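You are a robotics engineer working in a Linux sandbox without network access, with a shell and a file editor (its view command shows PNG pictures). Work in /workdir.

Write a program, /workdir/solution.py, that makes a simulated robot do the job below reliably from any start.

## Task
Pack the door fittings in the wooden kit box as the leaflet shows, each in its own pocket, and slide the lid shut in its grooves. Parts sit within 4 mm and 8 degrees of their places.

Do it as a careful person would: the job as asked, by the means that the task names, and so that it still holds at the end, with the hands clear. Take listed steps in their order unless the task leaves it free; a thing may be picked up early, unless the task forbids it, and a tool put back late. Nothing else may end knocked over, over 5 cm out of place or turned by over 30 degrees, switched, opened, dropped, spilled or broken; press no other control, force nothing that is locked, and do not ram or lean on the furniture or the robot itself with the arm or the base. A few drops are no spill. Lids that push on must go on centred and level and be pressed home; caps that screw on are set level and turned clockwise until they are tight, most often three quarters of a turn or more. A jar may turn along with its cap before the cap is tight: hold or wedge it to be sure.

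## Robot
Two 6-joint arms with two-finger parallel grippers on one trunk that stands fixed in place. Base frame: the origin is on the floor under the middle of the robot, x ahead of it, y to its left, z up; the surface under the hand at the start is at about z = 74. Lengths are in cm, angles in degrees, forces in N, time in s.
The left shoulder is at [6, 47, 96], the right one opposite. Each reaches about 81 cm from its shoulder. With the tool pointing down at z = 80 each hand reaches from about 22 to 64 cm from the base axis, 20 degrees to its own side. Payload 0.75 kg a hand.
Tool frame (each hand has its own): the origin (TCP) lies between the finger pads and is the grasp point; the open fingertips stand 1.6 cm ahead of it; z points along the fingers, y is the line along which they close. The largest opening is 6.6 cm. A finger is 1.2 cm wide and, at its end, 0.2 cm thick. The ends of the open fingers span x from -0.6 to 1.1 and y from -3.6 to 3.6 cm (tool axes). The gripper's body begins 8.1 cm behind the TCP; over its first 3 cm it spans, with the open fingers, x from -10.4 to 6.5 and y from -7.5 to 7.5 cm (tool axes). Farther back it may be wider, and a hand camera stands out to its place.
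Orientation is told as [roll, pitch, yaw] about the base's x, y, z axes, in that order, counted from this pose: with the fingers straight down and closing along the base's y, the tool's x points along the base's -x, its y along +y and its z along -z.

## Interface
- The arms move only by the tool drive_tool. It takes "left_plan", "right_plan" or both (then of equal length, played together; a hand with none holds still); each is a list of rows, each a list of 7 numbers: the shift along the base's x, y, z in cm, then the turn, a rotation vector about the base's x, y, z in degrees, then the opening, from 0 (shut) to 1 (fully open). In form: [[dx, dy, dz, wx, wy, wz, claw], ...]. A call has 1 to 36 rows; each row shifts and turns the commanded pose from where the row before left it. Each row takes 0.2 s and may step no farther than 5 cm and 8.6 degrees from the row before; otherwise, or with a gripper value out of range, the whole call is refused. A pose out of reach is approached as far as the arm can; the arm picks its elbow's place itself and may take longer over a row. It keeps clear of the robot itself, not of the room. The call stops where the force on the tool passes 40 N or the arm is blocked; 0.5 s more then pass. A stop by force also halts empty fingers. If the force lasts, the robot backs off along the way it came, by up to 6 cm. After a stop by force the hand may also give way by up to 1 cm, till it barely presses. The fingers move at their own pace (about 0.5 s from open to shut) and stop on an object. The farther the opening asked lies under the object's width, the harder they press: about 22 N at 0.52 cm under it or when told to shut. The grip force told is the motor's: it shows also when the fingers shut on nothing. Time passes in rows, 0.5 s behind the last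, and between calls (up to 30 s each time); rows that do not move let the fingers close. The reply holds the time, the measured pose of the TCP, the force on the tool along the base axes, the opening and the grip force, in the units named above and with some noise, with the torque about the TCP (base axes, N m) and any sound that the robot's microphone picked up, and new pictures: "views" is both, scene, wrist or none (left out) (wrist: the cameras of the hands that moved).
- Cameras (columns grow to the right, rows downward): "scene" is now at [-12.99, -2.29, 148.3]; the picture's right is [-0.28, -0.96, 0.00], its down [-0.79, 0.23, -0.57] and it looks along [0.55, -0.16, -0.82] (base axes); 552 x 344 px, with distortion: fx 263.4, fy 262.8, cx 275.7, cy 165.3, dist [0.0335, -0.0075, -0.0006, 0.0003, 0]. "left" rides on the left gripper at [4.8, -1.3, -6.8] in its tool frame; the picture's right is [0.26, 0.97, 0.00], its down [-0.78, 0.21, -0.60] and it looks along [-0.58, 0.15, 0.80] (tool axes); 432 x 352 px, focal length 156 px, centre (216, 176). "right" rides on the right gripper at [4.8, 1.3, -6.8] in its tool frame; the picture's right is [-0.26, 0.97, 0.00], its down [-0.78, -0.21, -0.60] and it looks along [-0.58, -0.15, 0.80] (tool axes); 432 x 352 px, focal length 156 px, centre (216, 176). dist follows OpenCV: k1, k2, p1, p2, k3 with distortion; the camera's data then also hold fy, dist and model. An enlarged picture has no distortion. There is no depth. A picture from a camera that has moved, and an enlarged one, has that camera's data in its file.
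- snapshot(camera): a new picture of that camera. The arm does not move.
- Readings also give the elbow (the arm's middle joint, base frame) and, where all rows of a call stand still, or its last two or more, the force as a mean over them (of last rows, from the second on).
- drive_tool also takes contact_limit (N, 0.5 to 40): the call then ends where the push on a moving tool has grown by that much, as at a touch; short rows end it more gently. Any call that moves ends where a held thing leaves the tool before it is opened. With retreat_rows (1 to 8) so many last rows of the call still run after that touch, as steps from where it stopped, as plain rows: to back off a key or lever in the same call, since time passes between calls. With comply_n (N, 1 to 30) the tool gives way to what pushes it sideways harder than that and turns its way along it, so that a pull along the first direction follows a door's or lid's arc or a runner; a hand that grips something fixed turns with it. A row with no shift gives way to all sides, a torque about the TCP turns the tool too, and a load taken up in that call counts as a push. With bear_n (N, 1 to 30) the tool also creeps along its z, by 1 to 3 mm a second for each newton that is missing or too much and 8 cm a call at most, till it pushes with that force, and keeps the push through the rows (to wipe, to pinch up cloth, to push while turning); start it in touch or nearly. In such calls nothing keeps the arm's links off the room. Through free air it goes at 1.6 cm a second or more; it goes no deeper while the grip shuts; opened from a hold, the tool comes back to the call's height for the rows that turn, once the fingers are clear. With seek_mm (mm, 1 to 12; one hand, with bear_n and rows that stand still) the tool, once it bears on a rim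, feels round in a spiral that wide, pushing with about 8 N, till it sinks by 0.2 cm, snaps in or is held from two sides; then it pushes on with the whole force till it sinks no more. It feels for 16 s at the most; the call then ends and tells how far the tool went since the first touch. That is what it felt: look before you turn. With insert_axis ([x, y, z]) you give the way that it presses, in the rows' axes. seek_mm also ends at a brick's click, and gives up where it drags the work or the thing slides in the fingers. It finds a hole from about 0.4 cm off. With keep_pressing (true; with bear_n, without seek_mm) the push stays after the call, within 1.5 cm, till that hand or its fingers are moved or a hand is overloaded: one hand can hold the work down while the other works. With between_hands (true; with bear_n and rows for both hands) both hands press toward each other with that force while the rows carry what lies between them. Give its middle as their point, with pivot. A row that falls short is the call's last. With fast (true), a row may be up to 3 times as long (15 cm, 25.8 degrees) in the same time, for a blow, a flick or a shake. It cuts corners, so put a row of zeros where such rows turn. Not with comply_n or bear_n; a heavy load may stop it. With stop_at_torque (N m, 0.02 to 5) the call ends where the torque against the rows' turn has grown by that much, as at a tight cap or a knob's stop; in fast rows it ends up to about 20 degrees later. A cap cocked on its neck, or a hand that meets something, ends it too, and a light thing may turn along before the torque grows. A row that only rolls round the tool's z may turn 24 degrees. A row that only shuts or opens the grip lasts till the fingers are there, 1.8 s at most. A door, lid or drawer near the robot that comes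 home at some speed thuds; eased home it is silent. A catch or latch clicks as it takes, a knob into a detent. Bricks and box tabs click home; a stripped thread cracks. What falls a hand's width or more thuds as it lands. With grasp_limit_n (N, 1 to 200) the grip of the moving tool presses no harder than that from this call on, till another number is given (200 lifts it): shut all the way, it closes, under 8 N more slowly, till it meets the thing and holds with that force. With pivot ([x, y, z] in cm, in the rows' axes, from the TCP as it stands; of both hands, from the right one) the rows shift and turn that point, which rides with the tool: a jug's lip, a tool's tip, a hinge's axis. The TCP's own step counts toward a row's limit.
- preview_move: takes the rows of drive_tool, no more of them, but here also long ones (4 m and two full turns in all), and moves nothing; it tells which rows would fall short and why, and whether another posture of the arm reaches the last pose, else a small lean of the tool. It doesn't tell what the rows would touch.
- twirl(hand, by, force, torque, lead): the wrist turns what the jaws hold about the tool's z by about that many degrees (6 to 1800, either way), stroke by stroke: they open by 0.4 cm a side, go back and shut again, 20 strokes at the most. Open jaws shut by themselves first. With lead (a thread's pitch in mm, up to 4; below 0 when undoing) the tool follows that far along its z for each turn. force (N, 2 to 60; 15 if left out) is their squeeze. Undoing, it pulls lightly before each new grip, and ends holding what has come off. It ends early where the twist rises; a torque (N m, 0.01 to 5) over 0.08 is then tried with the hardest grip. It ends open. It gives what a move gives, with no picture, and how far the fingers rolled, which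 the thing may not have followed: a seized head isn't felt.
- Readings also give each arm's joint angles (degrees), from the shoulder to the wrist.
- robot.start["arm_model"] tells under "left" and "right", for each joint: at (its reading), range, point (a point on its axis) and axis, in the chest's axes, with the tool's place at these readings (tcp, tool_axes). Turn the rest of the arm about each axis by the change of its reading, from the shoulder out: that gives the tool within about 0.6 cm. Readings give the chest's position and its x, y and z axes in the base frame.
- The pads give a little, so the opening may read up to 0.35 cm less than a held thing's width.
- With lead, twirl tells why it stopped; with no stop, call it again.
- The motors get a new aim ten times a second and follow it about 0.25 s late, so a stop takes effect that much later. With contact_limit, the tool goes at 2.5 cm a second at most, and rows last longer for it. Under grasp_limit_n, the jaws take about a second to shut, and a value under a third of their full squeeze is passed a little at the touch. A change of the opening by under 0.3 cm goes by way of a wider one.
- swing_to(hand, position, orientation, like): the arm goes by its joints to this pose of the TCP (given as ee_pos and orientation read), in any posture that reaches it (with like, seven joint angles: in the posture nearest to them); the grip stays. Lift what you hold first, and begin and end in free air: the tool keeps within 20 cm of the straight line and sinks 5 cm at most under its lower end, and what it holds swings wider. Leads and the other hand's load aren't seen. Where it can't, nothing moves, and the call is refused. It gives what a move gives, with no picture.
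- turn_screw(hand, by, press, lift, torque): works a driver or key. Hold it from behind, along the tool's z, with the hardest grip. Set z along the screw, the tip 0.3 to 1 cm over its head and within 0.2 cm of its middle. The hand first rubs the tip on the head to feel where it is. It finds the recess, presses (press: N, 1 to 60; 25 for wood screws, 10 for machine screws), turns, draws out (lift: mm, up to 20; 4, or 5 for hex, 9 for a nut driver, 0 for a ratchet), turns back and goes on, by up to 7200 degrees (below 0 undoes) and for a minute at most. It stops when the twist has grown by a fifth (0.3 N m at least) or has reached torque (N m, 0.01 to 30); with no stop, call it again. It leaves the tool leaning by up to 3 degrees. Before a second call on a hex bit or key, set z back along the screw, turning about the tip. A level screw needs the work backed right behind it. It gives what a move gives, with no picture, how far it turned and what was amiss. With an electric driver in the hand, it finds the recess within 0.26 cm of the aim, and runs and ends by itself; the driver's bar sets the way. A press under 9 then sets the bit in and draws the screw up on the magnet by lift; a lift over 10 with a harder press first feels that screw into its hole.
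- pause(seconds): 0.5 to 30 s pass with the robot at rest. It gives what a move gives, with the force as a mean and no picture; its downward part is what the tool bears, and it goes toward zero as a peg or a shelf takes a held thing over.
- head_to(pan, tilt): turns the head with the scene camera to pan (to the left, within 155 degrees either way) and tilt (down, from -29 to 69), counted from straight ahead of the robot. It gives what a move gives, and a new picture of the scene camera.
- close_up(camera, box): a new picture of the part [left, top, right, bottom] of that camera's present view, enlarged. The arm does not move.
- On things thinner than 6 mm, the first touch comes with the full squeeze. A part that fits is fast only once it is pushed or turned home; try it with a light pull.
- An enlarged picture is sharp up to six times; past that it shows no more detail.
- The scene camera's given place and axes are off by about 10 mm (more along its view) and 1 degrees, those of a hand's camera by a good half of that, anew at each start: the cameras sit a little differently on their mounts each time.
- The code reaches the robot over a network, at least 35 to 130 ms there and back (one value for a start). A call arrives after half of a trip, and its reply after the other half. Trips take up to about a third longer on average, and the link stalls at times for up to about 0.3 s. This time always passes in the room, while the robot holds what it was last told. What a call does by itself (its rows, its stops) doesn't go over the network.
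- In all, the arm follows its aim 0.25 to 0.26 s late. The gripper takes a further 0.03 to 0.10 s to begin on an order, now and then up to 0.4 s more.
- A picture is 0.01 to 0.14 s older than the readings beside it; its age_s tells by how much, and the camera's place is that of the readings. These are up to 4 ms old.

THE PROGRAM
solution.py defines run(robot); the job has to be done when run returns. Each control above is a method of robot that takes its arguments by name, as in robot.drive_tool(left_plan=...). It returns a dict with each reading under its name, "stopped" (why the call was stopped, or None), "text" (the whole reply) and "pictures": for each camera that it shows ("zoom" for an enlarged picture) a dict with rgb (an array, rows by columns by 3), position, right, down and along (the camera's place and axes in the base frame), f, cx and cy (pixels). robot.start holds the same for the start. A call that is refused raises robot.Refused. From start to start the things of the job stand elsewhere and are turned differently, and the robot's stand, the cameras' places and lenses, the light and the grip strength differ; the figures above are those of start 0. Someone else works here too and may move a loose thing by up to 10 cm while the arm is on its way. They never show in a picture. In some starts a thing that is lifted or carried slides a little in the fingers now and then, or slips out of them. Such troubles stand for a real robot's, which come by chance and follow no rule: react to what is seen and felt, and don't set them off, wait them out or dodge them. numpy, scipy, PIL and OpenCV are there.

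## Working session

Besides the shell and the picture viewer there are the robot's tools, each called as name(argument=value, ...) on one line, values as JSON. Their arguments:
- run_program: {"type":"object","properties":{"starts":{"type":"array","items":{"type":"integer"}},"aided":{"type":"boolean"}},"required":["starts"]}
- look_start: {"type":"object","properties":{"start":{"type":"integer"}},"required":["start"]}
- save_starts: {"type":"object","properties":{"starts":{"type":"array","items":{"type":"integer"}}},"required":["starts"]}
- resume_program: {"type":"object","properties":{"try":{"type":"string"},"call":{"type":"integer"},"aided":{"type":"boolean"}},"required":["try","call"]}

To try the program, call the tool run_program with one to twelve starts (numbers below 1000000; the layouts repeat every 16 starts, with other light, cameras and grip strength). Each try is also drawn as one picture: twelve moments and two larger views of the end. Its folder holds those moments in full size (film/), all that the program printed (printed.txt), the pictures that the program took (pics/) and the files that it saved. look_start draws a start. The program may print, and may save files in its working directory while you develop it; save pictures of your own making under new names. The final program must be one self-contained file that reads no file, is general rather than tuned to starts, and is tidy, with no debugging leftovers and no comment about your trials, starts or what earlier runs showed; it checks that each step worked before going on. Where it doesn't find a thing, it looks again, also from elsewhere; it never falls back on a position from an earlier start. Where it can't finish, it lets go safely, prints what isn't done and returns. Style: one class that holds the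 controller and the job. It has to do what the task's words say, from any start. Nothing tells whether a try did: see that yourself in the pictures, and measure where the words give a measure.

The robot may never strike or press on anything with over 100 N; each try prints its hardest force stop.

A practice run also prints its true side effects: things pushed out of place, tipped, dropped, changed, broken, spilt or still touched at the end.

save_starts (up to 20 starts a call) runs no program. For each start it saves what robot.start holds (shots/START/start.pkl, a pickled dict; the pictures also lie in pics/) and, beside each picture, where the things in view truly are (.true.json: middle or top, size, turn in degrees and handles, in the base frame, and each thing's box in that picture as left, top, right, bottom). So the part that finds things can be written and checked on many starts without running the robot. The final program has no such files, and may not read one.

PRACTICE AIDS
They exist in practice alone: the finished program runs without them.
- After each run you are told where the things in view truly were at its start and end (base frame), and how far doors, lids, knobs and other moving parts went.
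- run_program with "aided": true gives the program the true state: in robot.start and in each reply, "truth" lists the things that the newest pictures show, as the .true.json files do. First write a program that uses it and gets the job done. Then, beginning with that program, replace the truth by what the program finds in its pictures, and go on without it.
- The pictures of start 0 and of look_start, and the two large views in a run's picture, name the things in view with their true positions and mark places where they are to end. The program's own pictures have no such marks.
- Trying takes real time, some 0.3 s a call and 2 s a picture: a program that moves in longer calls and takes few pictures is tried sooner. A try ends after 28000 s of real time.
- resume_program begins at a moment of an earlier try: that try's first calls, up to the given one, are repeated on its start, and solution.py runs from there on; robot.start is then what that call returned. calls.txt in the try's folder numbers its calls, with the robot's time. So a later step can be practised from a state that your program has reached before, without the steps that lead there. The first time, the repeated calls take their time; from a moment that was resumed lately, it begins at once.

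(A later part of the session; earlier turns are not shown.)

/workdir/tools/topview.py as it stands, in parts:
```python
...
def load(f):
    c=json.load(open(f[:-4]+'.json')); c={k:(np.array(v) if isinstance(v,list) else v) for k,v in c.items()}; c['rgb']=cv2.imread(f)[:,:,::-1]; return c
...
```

```bash
cd /workdir; cat > src/a_geometry.py <<'EOF'
"""Packs the door fittings into the kit box as the leaflet shows and slides the lid shut.

Lengths are in cm and angles in degrees. Poses are 4 x 4 matrices.
"""
import cv2
import numpy as np
from scipy import ndimage
from scipy.spatial import ConvexHull
from scipy.spatial.transform import Rotation

TABLE_Z = 74.0
UP = np.array([0.0, 0.0, 1.0])


# ---------------------------------------------------------------- geometry

def rot(vector):
    return Rotation.from_rotvec(np.radians(vector)).as_matrix()


def rotvec(matrix):
    return np.degrees(Rotation.from_matrix(matrix[:3, :3]).as_rotvec())


def frame(place=(0, 0, 0), axes=None):
    pose = np.eye(4)
    pose[:3, 3] = place
    if axes is not None:
        pose[:3, :3] = axes
    return pose


def flat(x, y, z, yaw):
    return frame((x, y, z), rot((0, 0, yaw)))


def inv(pose):
    return frame(-pose[:3, :3].T @ pose[:3, 3], pose[:3, :3].T)


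def carry(pose, points):
    return np.asarray(points, float) @ pose[:3, :3].T + pose[:3, 3]


def shifted(pose, shift):
    return frame(pose[:3, 3] + shift, pose[:3, :3])


def nudged(pose, step):
    """The pose shifted by step[:3] and turned about its own origin by step[3:]."""
    return frame(pose[:3, 3] + step[:3], rot(step[3:]) @ pose[:3, :3])


def gap(goal, pose):
    """The step that nudges pose onto goal."""
    return np.r_[goal[:3, 3] - pose[:3, 3], rotvec(goal[:3, :3] @ pose[:3, :3].T)]


def heading(vector):
    return np.degrees(np.arctan2(vector[1], vector[0]))


def yaw_of(pose):
    return heading(pose[:3, 0])


def angle_between(a, b):
    return np.degrees(np.arccos(np.clip(np.dot(a, b) / norm(a) / norm(b), -1, 1)))


def wrap(angle, period=360.0):
    return (angle + period / 2) % period - period / 2


def norm(vectors):
    return np.linalg.norm(vectors, axis=-1)


def unit(vectors):
    return vectors / np.maximum(norm(vectors), 1e-9)[..., None]


def circle(x, y, radius, corners=32, phase=0.0):
    turn = np.radians(phase) + np.arange(corners) * 2 * np.pi / corners
    return np.c_[x + radius * np.cos(turn), y + radius * np.sin(turn)]


def rectangle(x0, x1, y0, y1):
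    return np.array([[x0, y0], [x1, y0], [x1, y1], [x0, y1]], float)


def prism(outline, z0, z1):
    return np.vstack([np.c_[outline, np.full(len(outline), z)] for z in (z0, z1)])


def block(x0, x1, y0, y1, z0, z1):
    return prism(rectangle(x0, x1, y0, y1), z0, z1)


def turned(profile, corners=24, phase=0.0):
    """Corners of a round piece about z, from pairs of (z, radius)."""
    return np.vstack([np.c_[circle(0, 0, r, corners, phase), np.full(corners, z)] for z, r in profile])


def dotted(segments, spacing):
    """Points spread along line segments, and the direction at each."""
    points, ways = [], []
    for a, b in segments:
        count = max(1, int(round(norm(b - a) / spacing)))
        points.append(a + np.outer((np.arange(count) + 0.5) / count, b - a))
        ways.append(np.tile(unit(b - a), (count, 1)))
    return np.vstack(points), np.vstack(ways)
EOF
cat > src/b_shapes.py <<'EOF'


# ---------------------------------------------------------------- shapes of the things

# Brightness and warmth (red less blue) of upper faces, the table being (1, 0).
LOOKS = {'table': (1.0, 0.0), 'wood': (1.25, 0.72), 'foam': (0.88, -0.08), 'black': (0.3, 0.0),
         'white': (1.75, 0.15), 'yellow': (0.95, 1.3), 'red': (0.5, 0.65), 'metal': (1.3, 0.0),
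         'walnut': (0.6, 0.35), 'finger': (0.15, 0.02), 'unknown': (np.nan, np.nan)}
SIDE_SHADE = 0.45


class Solid:
    """A convex piece of one material."""

    def __init__(self, corners, look):
        hull = ConvexHull(corners)
        self.corners = corners[hull.vertices]
        self.planes = np.unique(hull.equations.round(6), axis=0)
        self.look = np.array(LOOKS[look])
        self.middle = (corners.min(0) + corners.max(0)) / 2
        self.radius = norm(corners - self.middle).max()
        self.segments = []
        for face, near in enumerate(hull.neighbors):
            for k, other in enumerate(near):
                if other > face and hull.equations[face, :3] @ hull.equations[other, :3] < 0.9995:
                    self.segments.append(corners[np.delete(hull.simplices[face], k)])

    def cast(self, origin, rays, up):
        """Distance to the solid along each ray, and its look there."""
        depth, look = np.full(len(rays), np.inf), np.zeros((len(rays), 2))
        to_middle = self.middle - origin
        near = np.flatnonzero(to_middle @ to_middle - (rays @ to_middle) ** 2 < self.radius ** 2)
        if len(near):
            slope = rays[near] @ self.planes[:, :3].T
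            slope[np.abs(slope) < 1e-9] = 1e-9
            reach = -(self.planes[:, :3] @ origin + self.planes[:, 3]) / slope
            entry = np.where(slope < 0, reach, -np.inf)
            first, last = entry.max(1), np.where(slope > 0, reach, np.inf).min(1)
            depth[near] = np.where((first < last) & (last > 0), np.maximum(first, 0), np.inf)
            facing = np.clip(self.planes[entry.argmax(1), :3] @ up, 0, 1)
            look[near] = np.outer(SIDE_SHADE + (1 - SIDE_SHADE) * facing, self.look)
        return depth, look


class Foam:
    """The insert of the box: a slab with pockets, each an outline and the height of its floor."""
    CELL = 0.02

    def __init__(self, half_x, half_y, top, bottom, pockets):
        self.half, self.top, self.bottom = np.array([half_x, half_y]), top, bottom
        self.floors = np.full((int(2 * half_y / self.CELL), int(2 * half_x / self.CELL)), top, np.float32)
        self.segments = []
        for outline, floor in sorted(pockets, key=lambda pocket: -pocket[1]):
            cells = np.round(((outline + self.half) / self.CELL - 0.5) * 16).astype(np.int32)
            cv2.fillPoly(self.floors, [cells], floor, shift=4)
        for outline, z in [(o, z) for o, floor in pockets for z in (top, floor)] + [
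                (rectangle(-half_x, half_x, -half_y, half_y), top)]:
            ring = np.c_[outline, np.full(len(outline), z)]
            self.segments += list(zip(ring, np.roll(ring, -1, 0)))

    def floor_at(self, points):
        cells = ((points[..., :2] + self.half) / self.CELL).astype(int)
        rows, columns = self.floors.shape
        return self.floors[np.clip(cells[..., 1], 0, rows - 1), np.clip(cells[..., 0], 0, columns - 1)]

    def cast(self, origin, rays, up):
        fall = np.maximum(-rays[:, 2], 1e-6)
        entry = (origin[2] - self.top) / fall
        over = (np.abs(origin[:2] + rays[:, :2] * entry[:, None]) < self.half).all(1)
        depth, look = np.where(over, entry, np.inf), np.tile(LOOKS['foam'], (len(rays), 1))
        sunk = np.flatnonzero(over)
        sunk = sunk[self.floor_at(origin + rays[sunk] * entry[sunk, None]) < self.top - 0.01]
        if len(sunk):
            heights = np.linspace(self.top, self.bottom - 0.01, 41)
            reach = (origin[2] - heights) / fall[sunk, None]
            floors = self.floor_at(origin + rays[sunk, None] * reach[..., None])
            step, each = np.maximum((heights < floors).argmax(1), 1), np.arange(len(sunk))
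            wall = floors[each, step] > floors[each, step - 1] + 0.01
            depth[sunk] = reach[each, step]
            look[sunk] *= np.where(wall, 0.35, 0.9)[:, None]
            look[sunk[~wall & (floors[each, step] < self.bottom + 0.01)]] = 0.85 * np.array(LOOKS['wood'])
        return depth, look


class Shape:
    """A rigid thing made of pieces, with points along its edges to be matched in pictures."""

    def __init__(self, pieces, spacing, bare=()):
        self.pieces = list(pieces) + list(bare)
        self.points, self.ways = dotted([s for piece in pieces for s in piece.segments], spacing)
        self.corners = np.vstack([piece.corners for piece in pieces if isinstance(piece, Solid)])


def cast(scene, origin, rays):
    """What rays from one point meet first in a scene, a list of (shape, pose)."""
    depth, look = np.full(len(rays), np.inf), np.tile(LOOKS['table'], (len(rays), 1))
    for shape, pose in scene:
        own_origin, own_rays = carry(inv(pose), origin), rays @ pose[:3, :3]
        for piece in shape.pieces:
            reach, seen = piece.cast(own_origin, own_rays, pose[2, :3])
            nearer = reach < depth
            depth[nearer], look[nearer] = reach[nearer], seen[nearer]
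    return depth, look
EOF
cat > src/d_vision.py <<'EOF'


# ---------------------------------------------------------------- pictures

class View:
    """A picture and its camera, whose pose has the picture's right, down and along as axes."""

    def __init__(self, picture, correction=np.eye(4)):
        left, _, right = np.linalg.svd(np.array([picture[k] for k in ('right', 'down', 'along')], float).T)
        self.told = frame(picture['position'], left @ right)
        self.pose = correction @ self.told
        self.focal = np.array([picture['f'], picture.get('fy', picture['f'])], float)
        self.centre = np.array([picture['cx'], picture['cy']], float)
        self.dist = picture.get('dist')
        self.rgb = np.asarray(picture['rgb'], np.float32)
        self.size = np.array(self.rgb.shape[1::-1])
        red, _, blue = self.rgb.transpose(2, 0, 1)
        light = self.rgb.mean(2)
        grey = (light > np.percentile(light, 40)) & (np.abs(red - blue) < 0.3 * light)
        balance = np.median(red[grey] / blue[grey]) if grey.sum() > 500 else 1.08
        self.channels = np.dstack([light, red - balance * blue]).astype(np.float32)

    def project(self, points):
        local = carry(inv(self.pose), points)
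        xy = local[..., :2] / np.maximum(local[..., 2:], 0.05)
        if self.dist is not None:
            square = np.minimum((xy ** 2).sum(-1, keepdims=True), 4)
            xy = xy * (1 + self.dist[0] * square + self.dist[1] * square ** 2)
        return xy * self.focal + self.centre

    def rays(self, pixels):
        xy = seen = (np.asarray(pixels, float) - self.centre) / self.focal
        for _ in range(0 if self.dist is None else 4):
            square = (xy ** 2).sum(-1, keepdims=True)
            xy = seen / (1 + self.dist[0] * square + self.dist[1] * square ** 2)
        return unit(np.concatenate([xy, np.ones_like(xy[..., :1])], -1) @ self.pose[:3, :3].T)

    def on_plane(self, pixels, z):
        rays = self.rays(pixels)
        return self.pose[:3, 3] + rays * ((z - self.pose[2, 3]) / np.minimum(rays[..., 2:], -0.01))

    def inside(self, pixels, margin=0.0):
        return ((pixels > margin) & (pixels < self.size - margin)).all(-1)

    def sample(self, pixels, image=None):
        image = self.channels if image is None else image
        places = (np.asarray(pixels) - 0.5).astype(np.float32)
        return cv2.remap(image, places[..., 0], places[..., 1], cv2.INTER_LINEAR, borderMode=cv2.BORDER_REPLICATE)

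    def slopes(self, blur):
        """Changes of both channels to the right and downward, against the brightness nearby."""
        soft = cv2.GaussianBlur(self.channels, (0, 0), blur)
        size = 2 * int(1.5 * blur + 1) + 1
        scale = (cv2.dilate(soft[..., 0], np.ones((size, size))) + 6)[..., None] / (2.5 * blur + 1)
        return np.dstack([np.gradient(soft, axis=1) / scale, np.gradient(soft, axis=0) / scale])


class Outline:
    """The edge points of a shape that should show in a view, and the contrast across each."""

    def __init__(self, view, shape, pose, others, most=900):
        self.view = view
        origin = view.pose[:3, 3]
        points, ways = carry(pose, shape.points), shape.ways @ pose[:3, :3].T
        pixels = view.project(points)
        along = view.project(points + 0.01 * ways) - pixels
        ahead = (points - origin) @ view.pose[:3, 2]
        keep = np.flatnonzero(view.inside(pixels, 3) & (ahead > 1.5)
                              & (norm(along) * ahead > 0.003 * view.focal[0]))
        pixels, across = pixels[keep], unit(along[keep]) @ np.array([[0, 1], [-1, 0]])
        probe = max(1.3, 0.04 * view.focal[0] / max(np.median(ahead), 5))
        rays = view.rays(np.vstack([pixels - probe * across, pixels + probe * across, pixels,
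                                    pixels - 0.3 * across, pixels + 0.3 * across]))
        depth, look = cast([(shape, pose)] + list(others), origin, rays)
        before, after, _, just_before, just_after = look.reshape(5, -1, 2)
        scale = np.maximum(before[:, :1], after[:, :1]) + 0.08
        contrast, sharp = (after - before) / scale, (just_after - just_before) / scale
        shown = depth.reshape(5, -1)[2] > norm(points[keep] - origin) - 0.12
        with np.errstate(invalid='ignore'):
            good = np.flatnonzero(shown & (norm(contrast) > 0.24) & (norm(sharp - contrast) < 0.5 * norm(contrast)))
        if len(good) > most:
            good = good[np.linspace(0, len(good) - 1, most).astype(int)]
        self.index = keep[good]
        self.points, self.across, self.contrast = shape.points[self.index], across[good], contrast[good]

    def motion(self, pose):
        """The pixels of the points, and how they move with each of the six parts of a nudge."""
        pixels = self.view.project(carry(pose, self.points))
        moved = [self.view.project(carry(nudged(pose, 0.01 * step), self.points)) for step in np.eye(6)]
        return pixels, (np.stack(moved, -1) - pixels[..., None]) / 0.01

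    def agreement(self, change):
        """How well changes of the two channels, one row for each point, match the contrast expected."""
        way = unit(self.contrast)[:, None]
        along = (change * way).sum(-1)
        aside = np.abs(change[..., 0] * way[..., 1] - change[..., 1] * way[..., 0])
        return (along - 0.4 * aside) / np.minimum(norm(self.contrast), 0.6)[:, None]

    def scores(self, pose, steps, slopes):
        """How well each of many nudges of the pose lays the points on edges of the picture."""
        pixels, motion = self.motion(pose)
        seen = self.view.sample(pixels[:, None] + (motion @ steps.T).transpose(0, 2, 1), slopes)
        change = seen[..., :2] * self.across[:, None, :1] + seen[..., 2:] * self.across[:, None, 1:]
        return np.clip(self.agreement(change), -0.2, 0.7).sum(0)

    def search(self, pixels, reach):
        """For each point, the way across to the best edge within reach pixels, and its strength."""
        offsets = np.arange(-2 * np.ceil(reach) - 3, 2 * np.ceil(reach) + 4) / 2
        line = pixels[:, None] + offsets[:, None] * self.across[:, None]
        side = 0.8 * self.across[:, None, ::-1] * [1, -1]
        profile = (self.view.sample(line) + self.view.sample(line + side) + self.view.sample(line - side)) / 3
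        change = (profile[:, 4:] - profile[:, :-4]) / (profile[..., 0].max(1) + 6)[:, None, None]
        match = self.agreement(change)
        before, middle, after = match[:, :-2], match[:, 1:-1], match[:, 2:]
        offsets = offsets[3:-3]
        merit = np.sqrt(np.clip(middle, 0, 1)) * np.exp(-0.6 * (offsets / reach) ** 2)
        merit[(middle < before) | (middle < after)] = 0
        each, best = np.arange(len(pixels)), merit.argmax(1)
        before, middle, after = before[each, best], middle[each, best], after[each, best]
        fine = np.clip(0.25 * (after - before) / np.maximum(2 * middle - before - after, 1e-6), -0.25, 0.25)
        return offsets[best] + fine, np.where(merit[each, best] > 0, np.clip(middle, 0, 1), 0)


class Fit:
    """The pose of a shape that best lays its edges on those in the views.

    spread holds the standard deviations of the guess, as a nudge, or a matrix whose columns are
    independent nudges. Afterwards share is the part of the expected edge points that were found,
    and information the inverse covariance that the pictures alone give.
    """

    def __init__(self, views, shape, guess, spread, others=(), start=None, sweep=True):
        self.views, self.shape, self.others, self.guess = views, shape, others, guess
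        self.spread = np.diag(spread) if np.ndim(spread) == 1 else spread
        self.pose = guess if start is None else start
        self.share, self.found, self.information = 0.0, 0, np.zeros((6, 6))
        if sweep:
            self.sweep()
        self.refine()

    def outlines(self, most):
        outlines = [Outline(view, self.shape, self.pose, self.others, most) for view in self.views]
        return [outline for outline in outlines if len(outline.points) > 3]

    def sweep(self):
        """Draws poses about the guess, in rounds that narrow, and keeps the best."""
        random = np.random.default_rng(0)
        centres, width = np.zeros((1, 6)), 1.2
        outlines = self.outlines(220)
        if not outlines:
            return
        motions = [outline.motion(self.pose)[1] @ self.spread for outline in outlines]
        travel = [np.sqrt((motion ** 2).sum((1, 2)).mean()) for motion in motions]
        stiffness = sum(np.einsum('nij,nik->jk', m, m) / len(m) / t ** 2 for m, t in zip(motions, travel))
        strengths, ways = np.linalg.eigh(stiffness / len(motions))
        for _ in range(7):
            sizes = np.minimum(width / np.sqrt(np.maximum(strengths / strengths[-1], 1e-6)), 1.1)
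            draws = centres[np.arange(1200) % len(centres)] + (random.normal(size=(1200, 6)) * sizes) @ ways.T
            draws[:len(centres)] = centres
            blurs = [np.clip(0.25 * width * t, 1.0, 6.0) for t in travel]
            merit = sum(o.scores(self.pose, draws @ self.spread.T, o.view.slopes(blur))
                        for o, blur in zip(outlines, blurs))
            merit -= 0.002 * sum(len(o.points) for o in outlines) * (draws ** 2).sum(1)
            centres = draws[np.argsort(-merit)[:10]]
            if width * max(travel) < 2.5:
                break
            width *= 0.45
        self.pose = nudged(self.pose, self.spread @ centres[0])

    def refine(self):
        prior = np.linalg.inv(self.spread @ self.spread.T + 1e-10 * np.eye(6))
        for round_, reach in enumerate((6, 4, 4, 3, 3, 2, 2)):
            if round_ % 3 == 0:
                outlines = self.outlines(900)
            if not outlines:
                self.share, self.found = 0.0, 0
                return
            rows, offsets, strengths = [], [], []
            for outline in outlines:
                pixels, motion = outline.motion(self.pose)
                offset, strength = outline.search(pixels, reach)
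                rows.append(np.einsum('ni,nij->nj', outline.across, motion))
                offsets.append(offset)
                strengths.append(strength)
            rows, offsets, strengths = np.vstack(rows), np.concatenate(offsets), np.concatenate(strengths)
            trust = np.clip((strengths - 0.12) / 0.3, 0, 1)
            step = np.zeros(6)
            for _ in range(4):
                miss = offsets - rows @ step
                weights = trust / (1 + (miss / (0.3 * reach)) ** 2) ** 2
                self.information = (rows.T * weights) @ rows
                step = np.linalg.solve(self.information + prior,
                                       (rows.T * weights) @ offsets + prior @ gap(self.guess, self.pose))
            self.pose = nudged(self.pose, step)
        self.found = int(((np.abs(miss) < 1.2) & (strengths > 0.2)).sum())
        self.share = self.found / len(miss)
        self.misses, self.weights, self.last = miss, weights, outlines
EOF
cat > tools/dev.py <<'EOF'
import sys, glob, json, pickle, os, time
sys.path.insert(0,'/workdir')
for _f in sorted(glob.glob('/workdir/src/[a-z]_*.py')):
    exec(compile(open(_f).read(),_f,'exec'),globals())
np.set_printoptions(suppress=True,precision=2,linewidth=170)
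def loadpic(f):
    c=json.load(open(f[:-4]+'.json')); c['rgb']=cv2.imread(f)[:,:,::-1]; return c
def draw(view,items,sc=2,gain=1.0,im=None):
    if im is None:
        im=cv2.resize((255*(view.rgb[:,:,::-1]/255)**(1/gain)).astype(np.uint8),None,fx=sc,fy=sc,interpolation=cv2.INTER_CUBIC)
    for shape,pose,others in items:
        o=Outline(view,shape,pose,others,3000)
        if len(o.points)==0: continue
        px=view.project(carry(pose,o.points)); off,st=o.search(px,2)
        for p,a,b in zip(px,off,st):
            cv2.circle(im,(int((p[0]*sc-.5)*16),int((p[1]*sc-.5)*16)),10,(0,255,0) if abs(a)<1.2 and b>.2 else (0,0,255),-1,cv2.LINE_AA,4)
    return im
def mont(ims,cols,out='/tmp/a.png'):
    H=max(i.shape[0] for i in ims); W=max(i.shape[1] for i in ims); o=[]
    for i in ims:
        c=np.zeros((H,W,3),np.uint8); c[:i.shape[0],:i.shape[1]]=i; o.append(c)
    while len(o)%cols: o.append(np.zeros_like(o[0]))
    cv2.imwrite(out,np.vstack([np.hstack(o[r:r+cols]) for r in range(0,len(o),cols)]))
R0=np.diag([-1.,1,-1])
def tcp(r,h): return frame(r[h+'_ee_pos'],Rotation.from_euler('xyz',r[h+'_orientation'],degrees=True).as_matrix()@R0)
EOF
cat > tools/boxfit.py <<'EOF'
exec(open('/workdir/tools/dev.py').read())
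P=dict(wall=14.0,wally=8.4,wallf=8.4,front=5.6,notch=6.6,gx=14.55,gtop=6.4,foam=2.0,floor=0.8,
 spx=-11.22,spd=4.6,spy=5.5,spr=1.38,wx=10.0,wy=5.3,wr=1.61,s1=0.32,s2=12.28,sy=0.2,sl=3.74,sb=4.78,sw=1.26,sbw=0.78,
 g0=10.09,g1=12.6,gy0=-7.5,gy1=-2.97,dx=1.26,dd=5.1,dy=-5.25,dr=1.76,dz=1.3,c0=-13.6,c1=-1.6,cy0=-4.6,cy1=-1.82,cz=0.9,
 kx=-11.82,kd=2.8,kw=0.52,ky1=0.4,ky0=-6.7,kh=-7.4,khw=0.9,kz=1.5,khz=1.2)
def make(P,spacing=0.3):
    p=type('P',(),P)
    pk=[(circle(p.spx+i*p.spd,p.spy,p.spr),p.floor) for i in range(4)]+[(circle(p.wx,p.wy,p.wr),p.floor)]
    for x,s in((p.s1,1),(p.s2,-1)):
        o=np.array([[0,-p.sw],[p.sl,-p.sw],[p.sl,-p.sbw],[p.sb,-p.sbw],[p.sb,p.sbw],[p.sl,p.sbw],[p.sl,p.sw],[0,p.sw]])
        pk.append((o*[s,1]+[x,p.sy],p.floor))
    pk.append((rectangle(p.g0,p.g1,p.gy0,p.gy1),p.floor))
    pk+=[(circle(p.dx+i*p.dd,p.dy,p.dr),p.dz) for i in range(2)]
    pk.append((rectangle(p.c0,p.c1,p.cy0,p.cy1),p.cz))
    for i in range(4):
        x=p.kx+i*p.kd
        pk+=[(rectangle(x-p.kw,x+p.kw,p.cy1,p.ky1),p.kz),(rectangle(x-p.kw,x+p.kw,p.ky0,p.cy0),p.kz),(rectangle(x-p.khw,x+p.khw,p.kh,p.ky0),p.khz)]
    S=[block(-p.wall,p.wall,p.wally,9.4,0,6.9),block(-p.wall,p.wall,-9.4,-p.wallf,0,p.front)]
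    for s in(1,-1):
        S+=[block(s*p.wall,s*15,-9.4,9.4,0,p.front),block(s*p.gx,s*15,-9.4,9.4,p.front,6.9),block(s*p.wall,s*p.gx,-p.notch,9.4,p.gtop,6.9)]
    return Shape([Solid(b,'wood') for b in S]+[Foam(p.wall,8.4,p.foam,p.floor,pk)],spacing)
def fingers(T,op):
    out=[]
    for s in(1,-1):
        y=op/2
        c=np.array([[x,s*(y+dy),z] for z,xs,dys in((1.9,(-.7,1.2),(-.25,.5)),(-5,(-2,3.6),(-.4,2.5)),(-8,(-2,3.6),(-.4,3.))) for x in xs for dy in dys])
        out.append(Solid(c,'unknown'))
    return (Shape(out,5),T)
if __name__=='__main__':
    st,log=pickle.load(open('/workdir/runs/006_start0/log.pkl','rb'))
    box=make(P); B=flat(37.1,-4.4,74,-86)
    res=[];ims=[]
    for tag,r,c in log:
        if not r.get('pictures') or tag=='': continue
        h='left' if tag.startswith('left') else 'right'
        if 'left_ee_pos' in r: last=r
        pic=list(r['pictures'].values())[0]; v=View(pic)
        oth=[] if tag.startswith('scene') else [fingers(tcp(last,h),6.6)]
        C=v.pose[:3,3]; sp=np.diag([.6,.6,.6,3,3,3.]) if oth else np.diag([1,1,1,1,1,1.])
        for k in range(3): sp[:3,3+k]=np.cross(np.radians(sp[3:,3+k]),B[:3,3]-(C if not oth else tcp(last,h)[:3,3]))
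        t=time.time(); F=Fit([v],box,B,sp,oth)
        E=B@inv(F.pose); Tr=tcp(last,h)
        print(tag,round(F.share,2),F.found,gap(E@Tr,Tr),round(time.time()-t,2),np.std(F.misses[np.abs(F.misses)<1.2]).round(2))
        res.append((tag,pic,last,F.pose,oth,F.share))
        ims.append(draw(v,[(box,F.pose,oth)],sc=1.3))
    pickle.dump([(a,b,c,d,f) for a,b,c,d,e,f in res],open('/tmp/boxfit.pkl','wb'))
    mont(ims[:3]+ims[31:34]+ims[-3:],3)
EOF
python3 tools/boxfit.py 2>&1 | tail -70
```

```text
right 0.87 623 [ 0.69  0.68 -0.39 -0.21  0.54  0.91] 0.31 0.45
rightzoom 0.64 315 [ 0.67  0.69 -0.4  -0.16  0.49  0.85] 0.26 0.5
right 0.72 459 [ 0.52 -0.93 -0.74  0.95  1.24  0.77] 0.22 0.48
right 0.78 618 [ 0.67  0.7  -0.4  -0.18  0.61  0.99] 0.22 0.43
right 0.83 745 [ 1.06  0.06 -0.61  0.57  1.56  0.91] 0.21 0.49
rightzoom 0.68 447 [ 1.02  0.05 -0.79  0.24  1.24  1.18] 0.23 0.54
right 0.81 725 [-0.71  0.75 -0.56 -0.35 -1.11  0.78] 0.22 0.5
right 0.84 755 [-1.06 -0.6  -0.4   0.69 -1.    1.14] 0.23 0.44
right 0.76 686 [-0.03  1.08 -0.53 -0.71 -0.11  0.65] 0.21 0.45
rightzoom 0.73 562 [-0.    1.   -0.63 -0.24 -0.15  0.88] 0.23 0.54
right 0.82 742 [ 0.45 -0.73 -0.57  0.65 -0.08  1.32] 0.22 0.45
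right 0.88 790 [-0.55  0.8  -0.62 -0.06  0.05  1.09] 0.27 0.5
right 0.82 734 [-1.25 -0.01 -0.56  0.38 -1.04  1.11] 0.24 0.52
rightzoom 0.85 762 [-1.15 -0.04 -0.57  0.54 -0.75  1.11] 0.24 0.56
right 0.74 550 [ 0.78  0.47 -0.42  0.11  0.6   0.97] 0.18 0.45
right 0.93 834 [ 0.53  0.96 -0.33 -0.47  1.23  0.9 ] 0.25 0.42
right 0.8 724 [-0.42  0.83 -0.64 -0.27 -0.12  0.99] 0.21 0.53
rightzoom 0.76 681 [-0.33  0.82 -0.61 -0.22  0.12  1.04] 0.23 0.56
right 0.79 708 [-0.64 -0.49 -0.72  0.2  -0.65  0.89] 0.23 0.46
right 0.8 724 [-0.    0.88 -0.65 -0.19  0.64  1.07] 0.25 0.48
right 0.86 770 [-0.93 -0.23 -0.84  0.32 -0.82  1.02] 0.23 0.52
rightzoom 0.79 642 [-0.87 -0.13 -0.73  0.05 -0.81  0.97] 0.23 0.53
right 0.81 726 [-0.57  0.62 -0.63  0.19 -0.13  1.28] 0.23 0.52
right 0.82 736 [ 0.99  0.47 -0.4  -0.01  1.7   0.79] 0.2 0.41
right 0.79 712 [ 0.65  0.57 -0.71  0.27  1.35  1.09] 0.22 0.47
rightzoom 0.62 327 [ 0.57  0.53 -0.68  0.52  1.02  1.02] 0.2 0.45
right 0.76 685 [-1.04  0.52 -0.69  0.06 -1.05  0.69] 0.22 0.49
right 0.82 735 [-0.54  0.81 -0.65 -0.12 -0.61  1.08] 0.23 0.51
right 0.78 698 [ 1.06  0.04 -0.4   0.27  0.76  1.13] 0.21 0.49
rightzoom 0.71 426 [ 1.11 -0.06 -0.36  0.68  0.97  1.14] 0.21 0.53
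left 0.86 771 [-1.24  0.11  0.75  1.4  -1.   -2.54] 0.23 0.46
leftzoom 0.77 408 [-1.08  0.16  0.75  1.17 -0.27 -2.67] 0.21 0.46
left 0.86 771 [-0.91  0.8   0.71  1.45 -1.28 -2.72] 0.24 0.45
left 0.87 783 [-1.    0.46  0.6   1.39 -1.43 -2.64] 0.24 0.44
left 0.89 801 [-0.36  1.25  0.57  0.97 -2.28 -2.37] 0.22 0.51
leftzoom 0.72 417 [-0.4   1.14  0.41  0.76 -2.16 -2.1 ] 0.21 0.52
left 0.89 803 [-1.05 -0.2   0.76  1.54 -0.72 -2.6 ] 0.25 0.41
left 0.86 755 [-1.2   0.43  0.51  1.6  -1.67 -2.39] 0.27 0.51
left 0.88 795 [-0.92  0.45  0.96  1.37 -0.99 -2.64] 0.26 0.45
leftzoom 0.83 427 [-0.95  0.49  0.91  1.2  -1.18 -2.64] 0.2 0.41
left 0.92 826 [ 0.4   0.99  0.78  1.39 -2.38 -2.04] 0.24 0.4
left 0.87 785 [-0.82  1.02  0.54  1.64 -1.98 -2.48] 0.22 0.5
left 0.88 795 [-0.45 -1.15  0.81  1.36 -1.88 -2.66] 0.2 0.57
leftzoom 0.7 365 [-0.18 -1.21  0.72  1.63 -0.53 -2.3 ] 0.18 0.43
left 0.82 736 [-1.01  0.37  0.5   1.38 -1.25 -3.04] 0.27 0.41
left 0.82 713 [ 0.54 -1.11  0.55  1.52 -2.03 -2.32] 0.22 0.46
left 0.86 776 [-1.27  0.58  0.68  1.86 -2.34 -2.2 ] 0.26 0.51
leftzoom 0.66 443 [-1.31  0.57  0.66  1.89 -2.41 -2.19] 0.21 0.5
left 0.88 796 [-0.32  1.27  0.46  1.03 -2.36 -2.28] 0.22 0.48
left 0.85 766 [-0.53  1.18  0.54  1.56 -2.2  -2.56] 0.23 0.52
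left 0.85 724 [-0.98 -0.21  0.65  1.56 -0.28 -3.23] 0.24 0.43
leftzoom 0.71 378 [-0.94 -0.23  0.64  1.66 -0.02 -3.25] 0.21 0.51
left 0.9 810 [-0.45  1.1   0.59  1.38 -1.76 -2.61] 0.25 0.43
left 0.83 743 [ 0.29  1.09  0.86  1.46 -1.97 -2.38] 0.24 0.43
left 0.85 764 [-0.96 -0.5   0.75  1.7  -0.66 -2.18] 0.24 0.46
leftzoom 0.75 485 [-1.13 -0.41  0.72  1.41 -1.33 -2.44] 0.22 0.49
left 0.91 820 [-0.13  1.16  0.69  1.45 -2.14 -2.58] 0.25 0.43
left 0.87 781 [-0.99  0.47  0.57  1.46 -1.03 -3.21] 0.25 0.36
left 0.85 768 [-1.28  0.02  0.58  1.67 -1.04 -2.28] 0.21 0.51
leftzoom 0.67 279 [-1.06  0.07  0.57  1.5   0.02 -2.6 ] 0.19 0.52
scenezoom 0.82 742 [-1.08 -0.47 -0.92  0.49  0.57 -1.01] 0.25 0.49
scenezoom 0.75 523 [-0.68 -0.41 -0.83  0.4   1.17 -1.  ] 0.24 0.45
scenezoom 0.6 462 [-1.19 -0.4  -0.81  0.43  0.57 -1.05] 0.23 0.45
```

View /tmp/a.png

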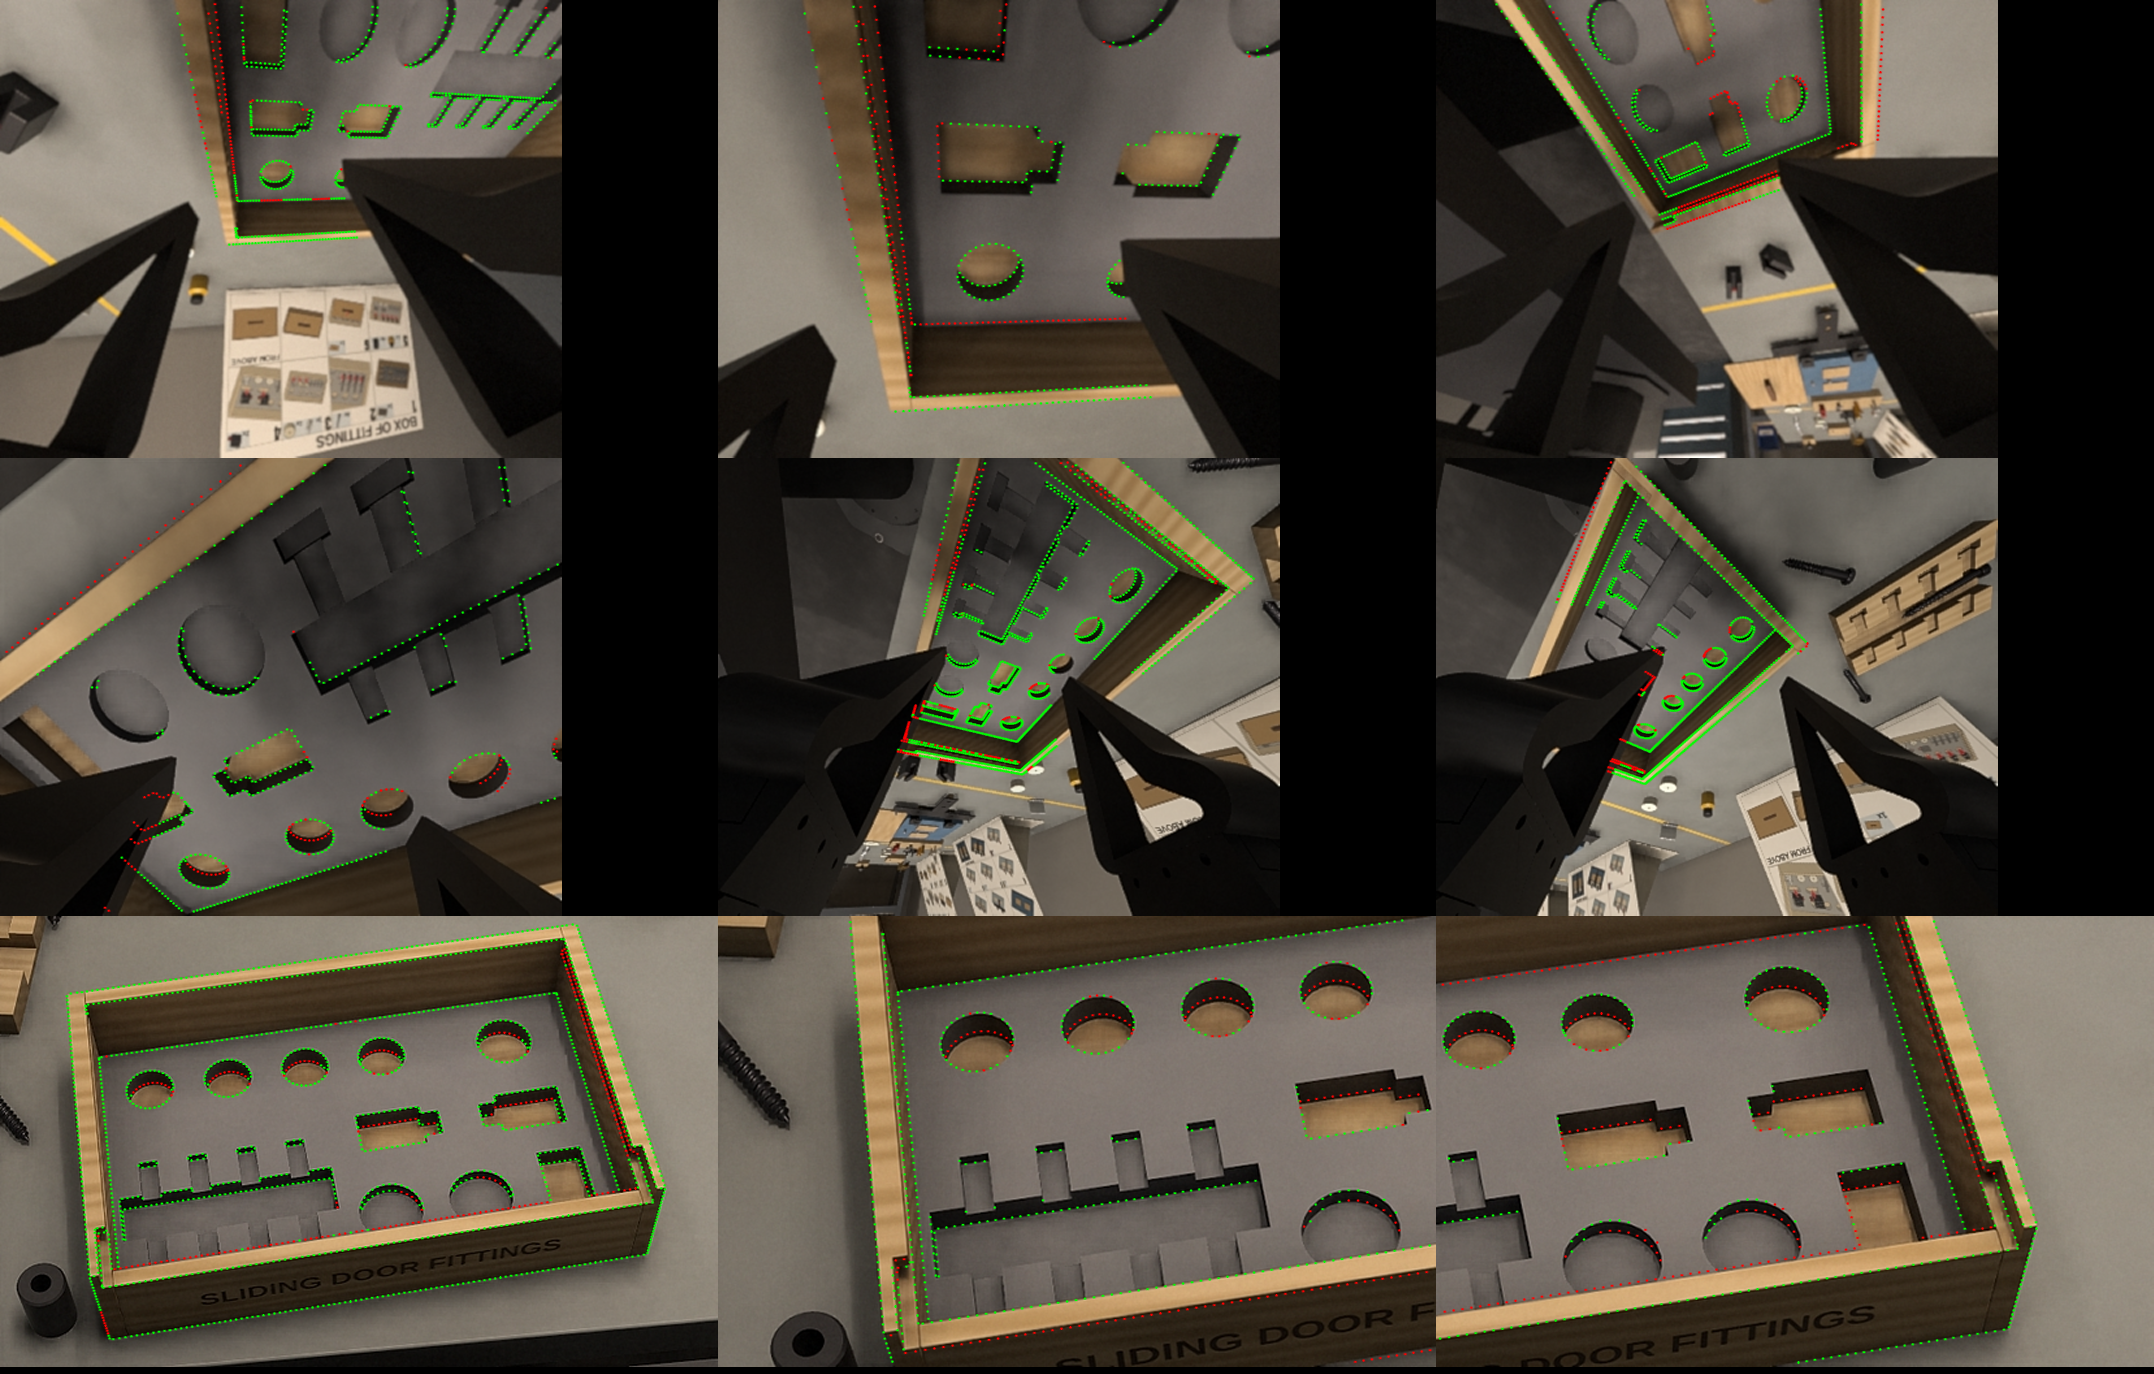

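```bash
cd /workdir; python3 - <<'EOF'
s=open('src/d_vision.py').read()
s=s.replace("""        probe = max(1.3, 0.04 * view.focal[0] / max(np.median(ahead), 5))
        rays = view.rays(np.vstack([pixels - probe * across, pixels + probe * across, pixels,
                                    pixels - 0.3 * across, pixels + 0.3 * across]))
""","""        probe = np.maximum(1.4, 0.06 * view.focal[0] / ahead[keep, None]) * across
        rays = view.rays(np.vstack([pixels + k * probe for k in (-1, 1, 0, -0.35, 0.35)]))
""")
open('src/d_vision.py','w').write(s)
s=open('src/b_shapes.py').read()
s=s.replace("CELL = 0.02","CELL = 0.015")
open('src/b_shapes.py','w').write(s)
EOF
cat > tools/ba.py <<'EOF'
from scipy.spatial import cKDTree
def bundle(make,P,obs,iters=6,fixed=(),reaches=(4,4,3,2,2,2),prior=0.3,spread=None):
    """obs: list of [view,pose,others,spread,guess]"""
    names=[k for k in P if k not in fixed]
    for it in range(iters):
        sh=make(P); D=[]
        for k in names:
            Q=dict(P); Q[k]+=1e-3; q=make(Q).points
            d=(q[cKDTree(q).query(sh.points)[1]]-sh.points)/1e-3; d[norm(d)>8]=0; D.append(d)
        D=np.stack(D,-1); n=len(names); H=np.eye(n)/prior**2; g=np.zeros(n); back=[]; allm=[]
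        for o in obs:
            v,T,oth,sp,guess=o; ol=Outline(v,sh,T,oth,3000)
            if len(ol.points)<5: continue
            px,mo=ol.motion(T); reach=reaches[min(it,len(reaches)-1)]; off,st=ol.search(px,reach)
            A=np.einsum('ni,nij->nj',ol.across,mo); Bm=np.einsum('nj,njk->nk',A[:,:3]@T[:3,:3],D[ol.index])
            w=np.clip((st-.12)/.3,0,1)/(1+(off/(.45*reach))**2)**2; allm.append(off[st>.2])
            pr=np.diag(1/np.array(sp,float)**2)
            Haa=(A.T*w)@A+pr; Hab=(A.T*w)@Bm; ga=(A.T*w)@off+pr@gap(guess,T); Hi=np.linalg.inv(Haa)
            H+=(Bm.T*w)@Bm-Hab.T@Hi@Hab; g+=(Bm.T*w)@off-Hab.T@Hi@ga; back.append((o,Hi,Hab,ga))
        x=np.linalg.solve(H,g)
        for k,dx in zip(names,x): P[k]+=dx
        for o,Hi,Hab,ga in back: o[1]=nudged(o[1],Hi@(ga-Hab@x))
        m=np.concatenate(allm); print(it,len(m),np.median(np.abs(m)).round(3),np.abs(x).max().round(3))
    print({k:round(float(P[k]),3) for k in P})
    print('weak',{k:round(float(s),3) for k,s in zip(names,np.sqrt(np.diag(np.linalg.inv(H)))) if s>0.01})
    return P
EOF
cat > tools/boxba.py <<'EOF'
exec(open('/workdir/tools/boxfit.py').read().split("if __name__")[0]); exec(open('/workdir/tools/ba.py').read())
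R=pickle.load(open('/tmp/boxfit.pkl','rb')); obs=[]
for tag,pic,last,T,sh in R:
    h='left' if tag.startswith('left') else 'right'
    obs.append([View(pic),T,[] if tag.startswith('scene') else [fingers(tcp(last,h),6.6)],[9]*6,T])
P=bundle(make,P,obs,10,reaches=(5,5,4,4,3,3,2))
pickle.dump((P,[(r[0],r[1],r[2],o[1]) for r,o in zip(R,obs)]),open('/workdir/tools/boxba.pkl','wb'))
box=make(P)
mont([draw(o[0],[(box,o[1],o[2])],sc=1.6) for o in (obs[9],obs[31],obs[39],obs[-1])],2)
for i in range(len(R)-3):
    if 'zoom' in R[i][0]: print(gap(obs[i][1],obs[i-1][1]),end=' ')
EOF
python3 tools/boxba.py
```

```text
0 54701 0.341 0.355
1 55752 0.272 0.174
2 54925 0.261 0.044
3 54318 0.254 0.018
4 54177 0.252 0.008
5 54021 0.246 0.006
6 54033 0.243 0.012
7 53891 0.231 0.012
8 53734 0.227 0.011
9 53650 0.223 0.01
{'wall': 13.96, 'wally': 8.452, 'wallf': 8.495, 'front': 5.669, 'notch': 6.584, 'gx': 14.499, 'gtop': 5.799, 'foam': 2.149, 'floor': 0.856, 'spx': -11.148, 'spd': 4.574, 'spy': 5.422, 'spr': 1.342, 'wx': 9.94, 'wy': 5.217, 'wr': 1.593, 's1': 0.321, 's2': 12.204, 'sy': 0.153, 'sl': 3.713, 'sb': 4.721, 'sw': 1.254, 'sbw': 0.778, 'g0': 9.987, 'g1': 12.511, 'gy0': -7.479, 'gy1': -2.97, 'dx': 1.183, 'dd': 5.082, 'dy': -5.319, 'dr': 1.749, 'dz': 1.411, 'c0': -13.531, 'c1': -1.621, 'cy0': -4.597, 'cy1': -1.856, 'cz': 1.02, 'kx': -11.757, 'kd': 2.787, 'kw': 0.507, 'ky1': 0.336, 'ky0': -6.747, 'kh': -7.526, 'khw': 0.87, 'kz': 1.675, 'khz': 1.277}
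weak {'notch': 0.01, 'gtop': 0.01, 'khz': 0.012}
[ 0.02 -0.02 -0.01 -0.16 -0.01 -0.11] [ 0.    0.01  0.01  0.12 -0.19  0.02] [-0.02 -0.01  0.05 -0.07  0.26 -0.02] [-0.01 -0.01  0.02  0.02  0.38 -0.  ] [-0.01 -0.01  0.03 -0.16  0.23  0.02] [ 0.01 -0.03 -0.01  0.02  0.1   0.  ] [ 0.    0.    0.    0.21 -0.22  0.08] [-0.01  0.01 -0.01 -0.05 -0.12  0.01] [-0.01 -0.01  0.02  0.12  0.16  0.02] [ 0.01  0.   -0.    0.15 -0.13 -0.02] [-0.01  0.    0.02  0.06  0.21  0.06] [-0.    0.01 -0.01 -0.16  0.08 -0.05] [ 0.02  0.01  0.01  0.23 -0.12  0.12] [-0.02  0.04  0.    0.2   0.29  0.02] [ 0.   -0.    0.03 -0.14  0.07 -0.02] [-0.01  0.01  0.03  0.08  0.21  0.06] 
```

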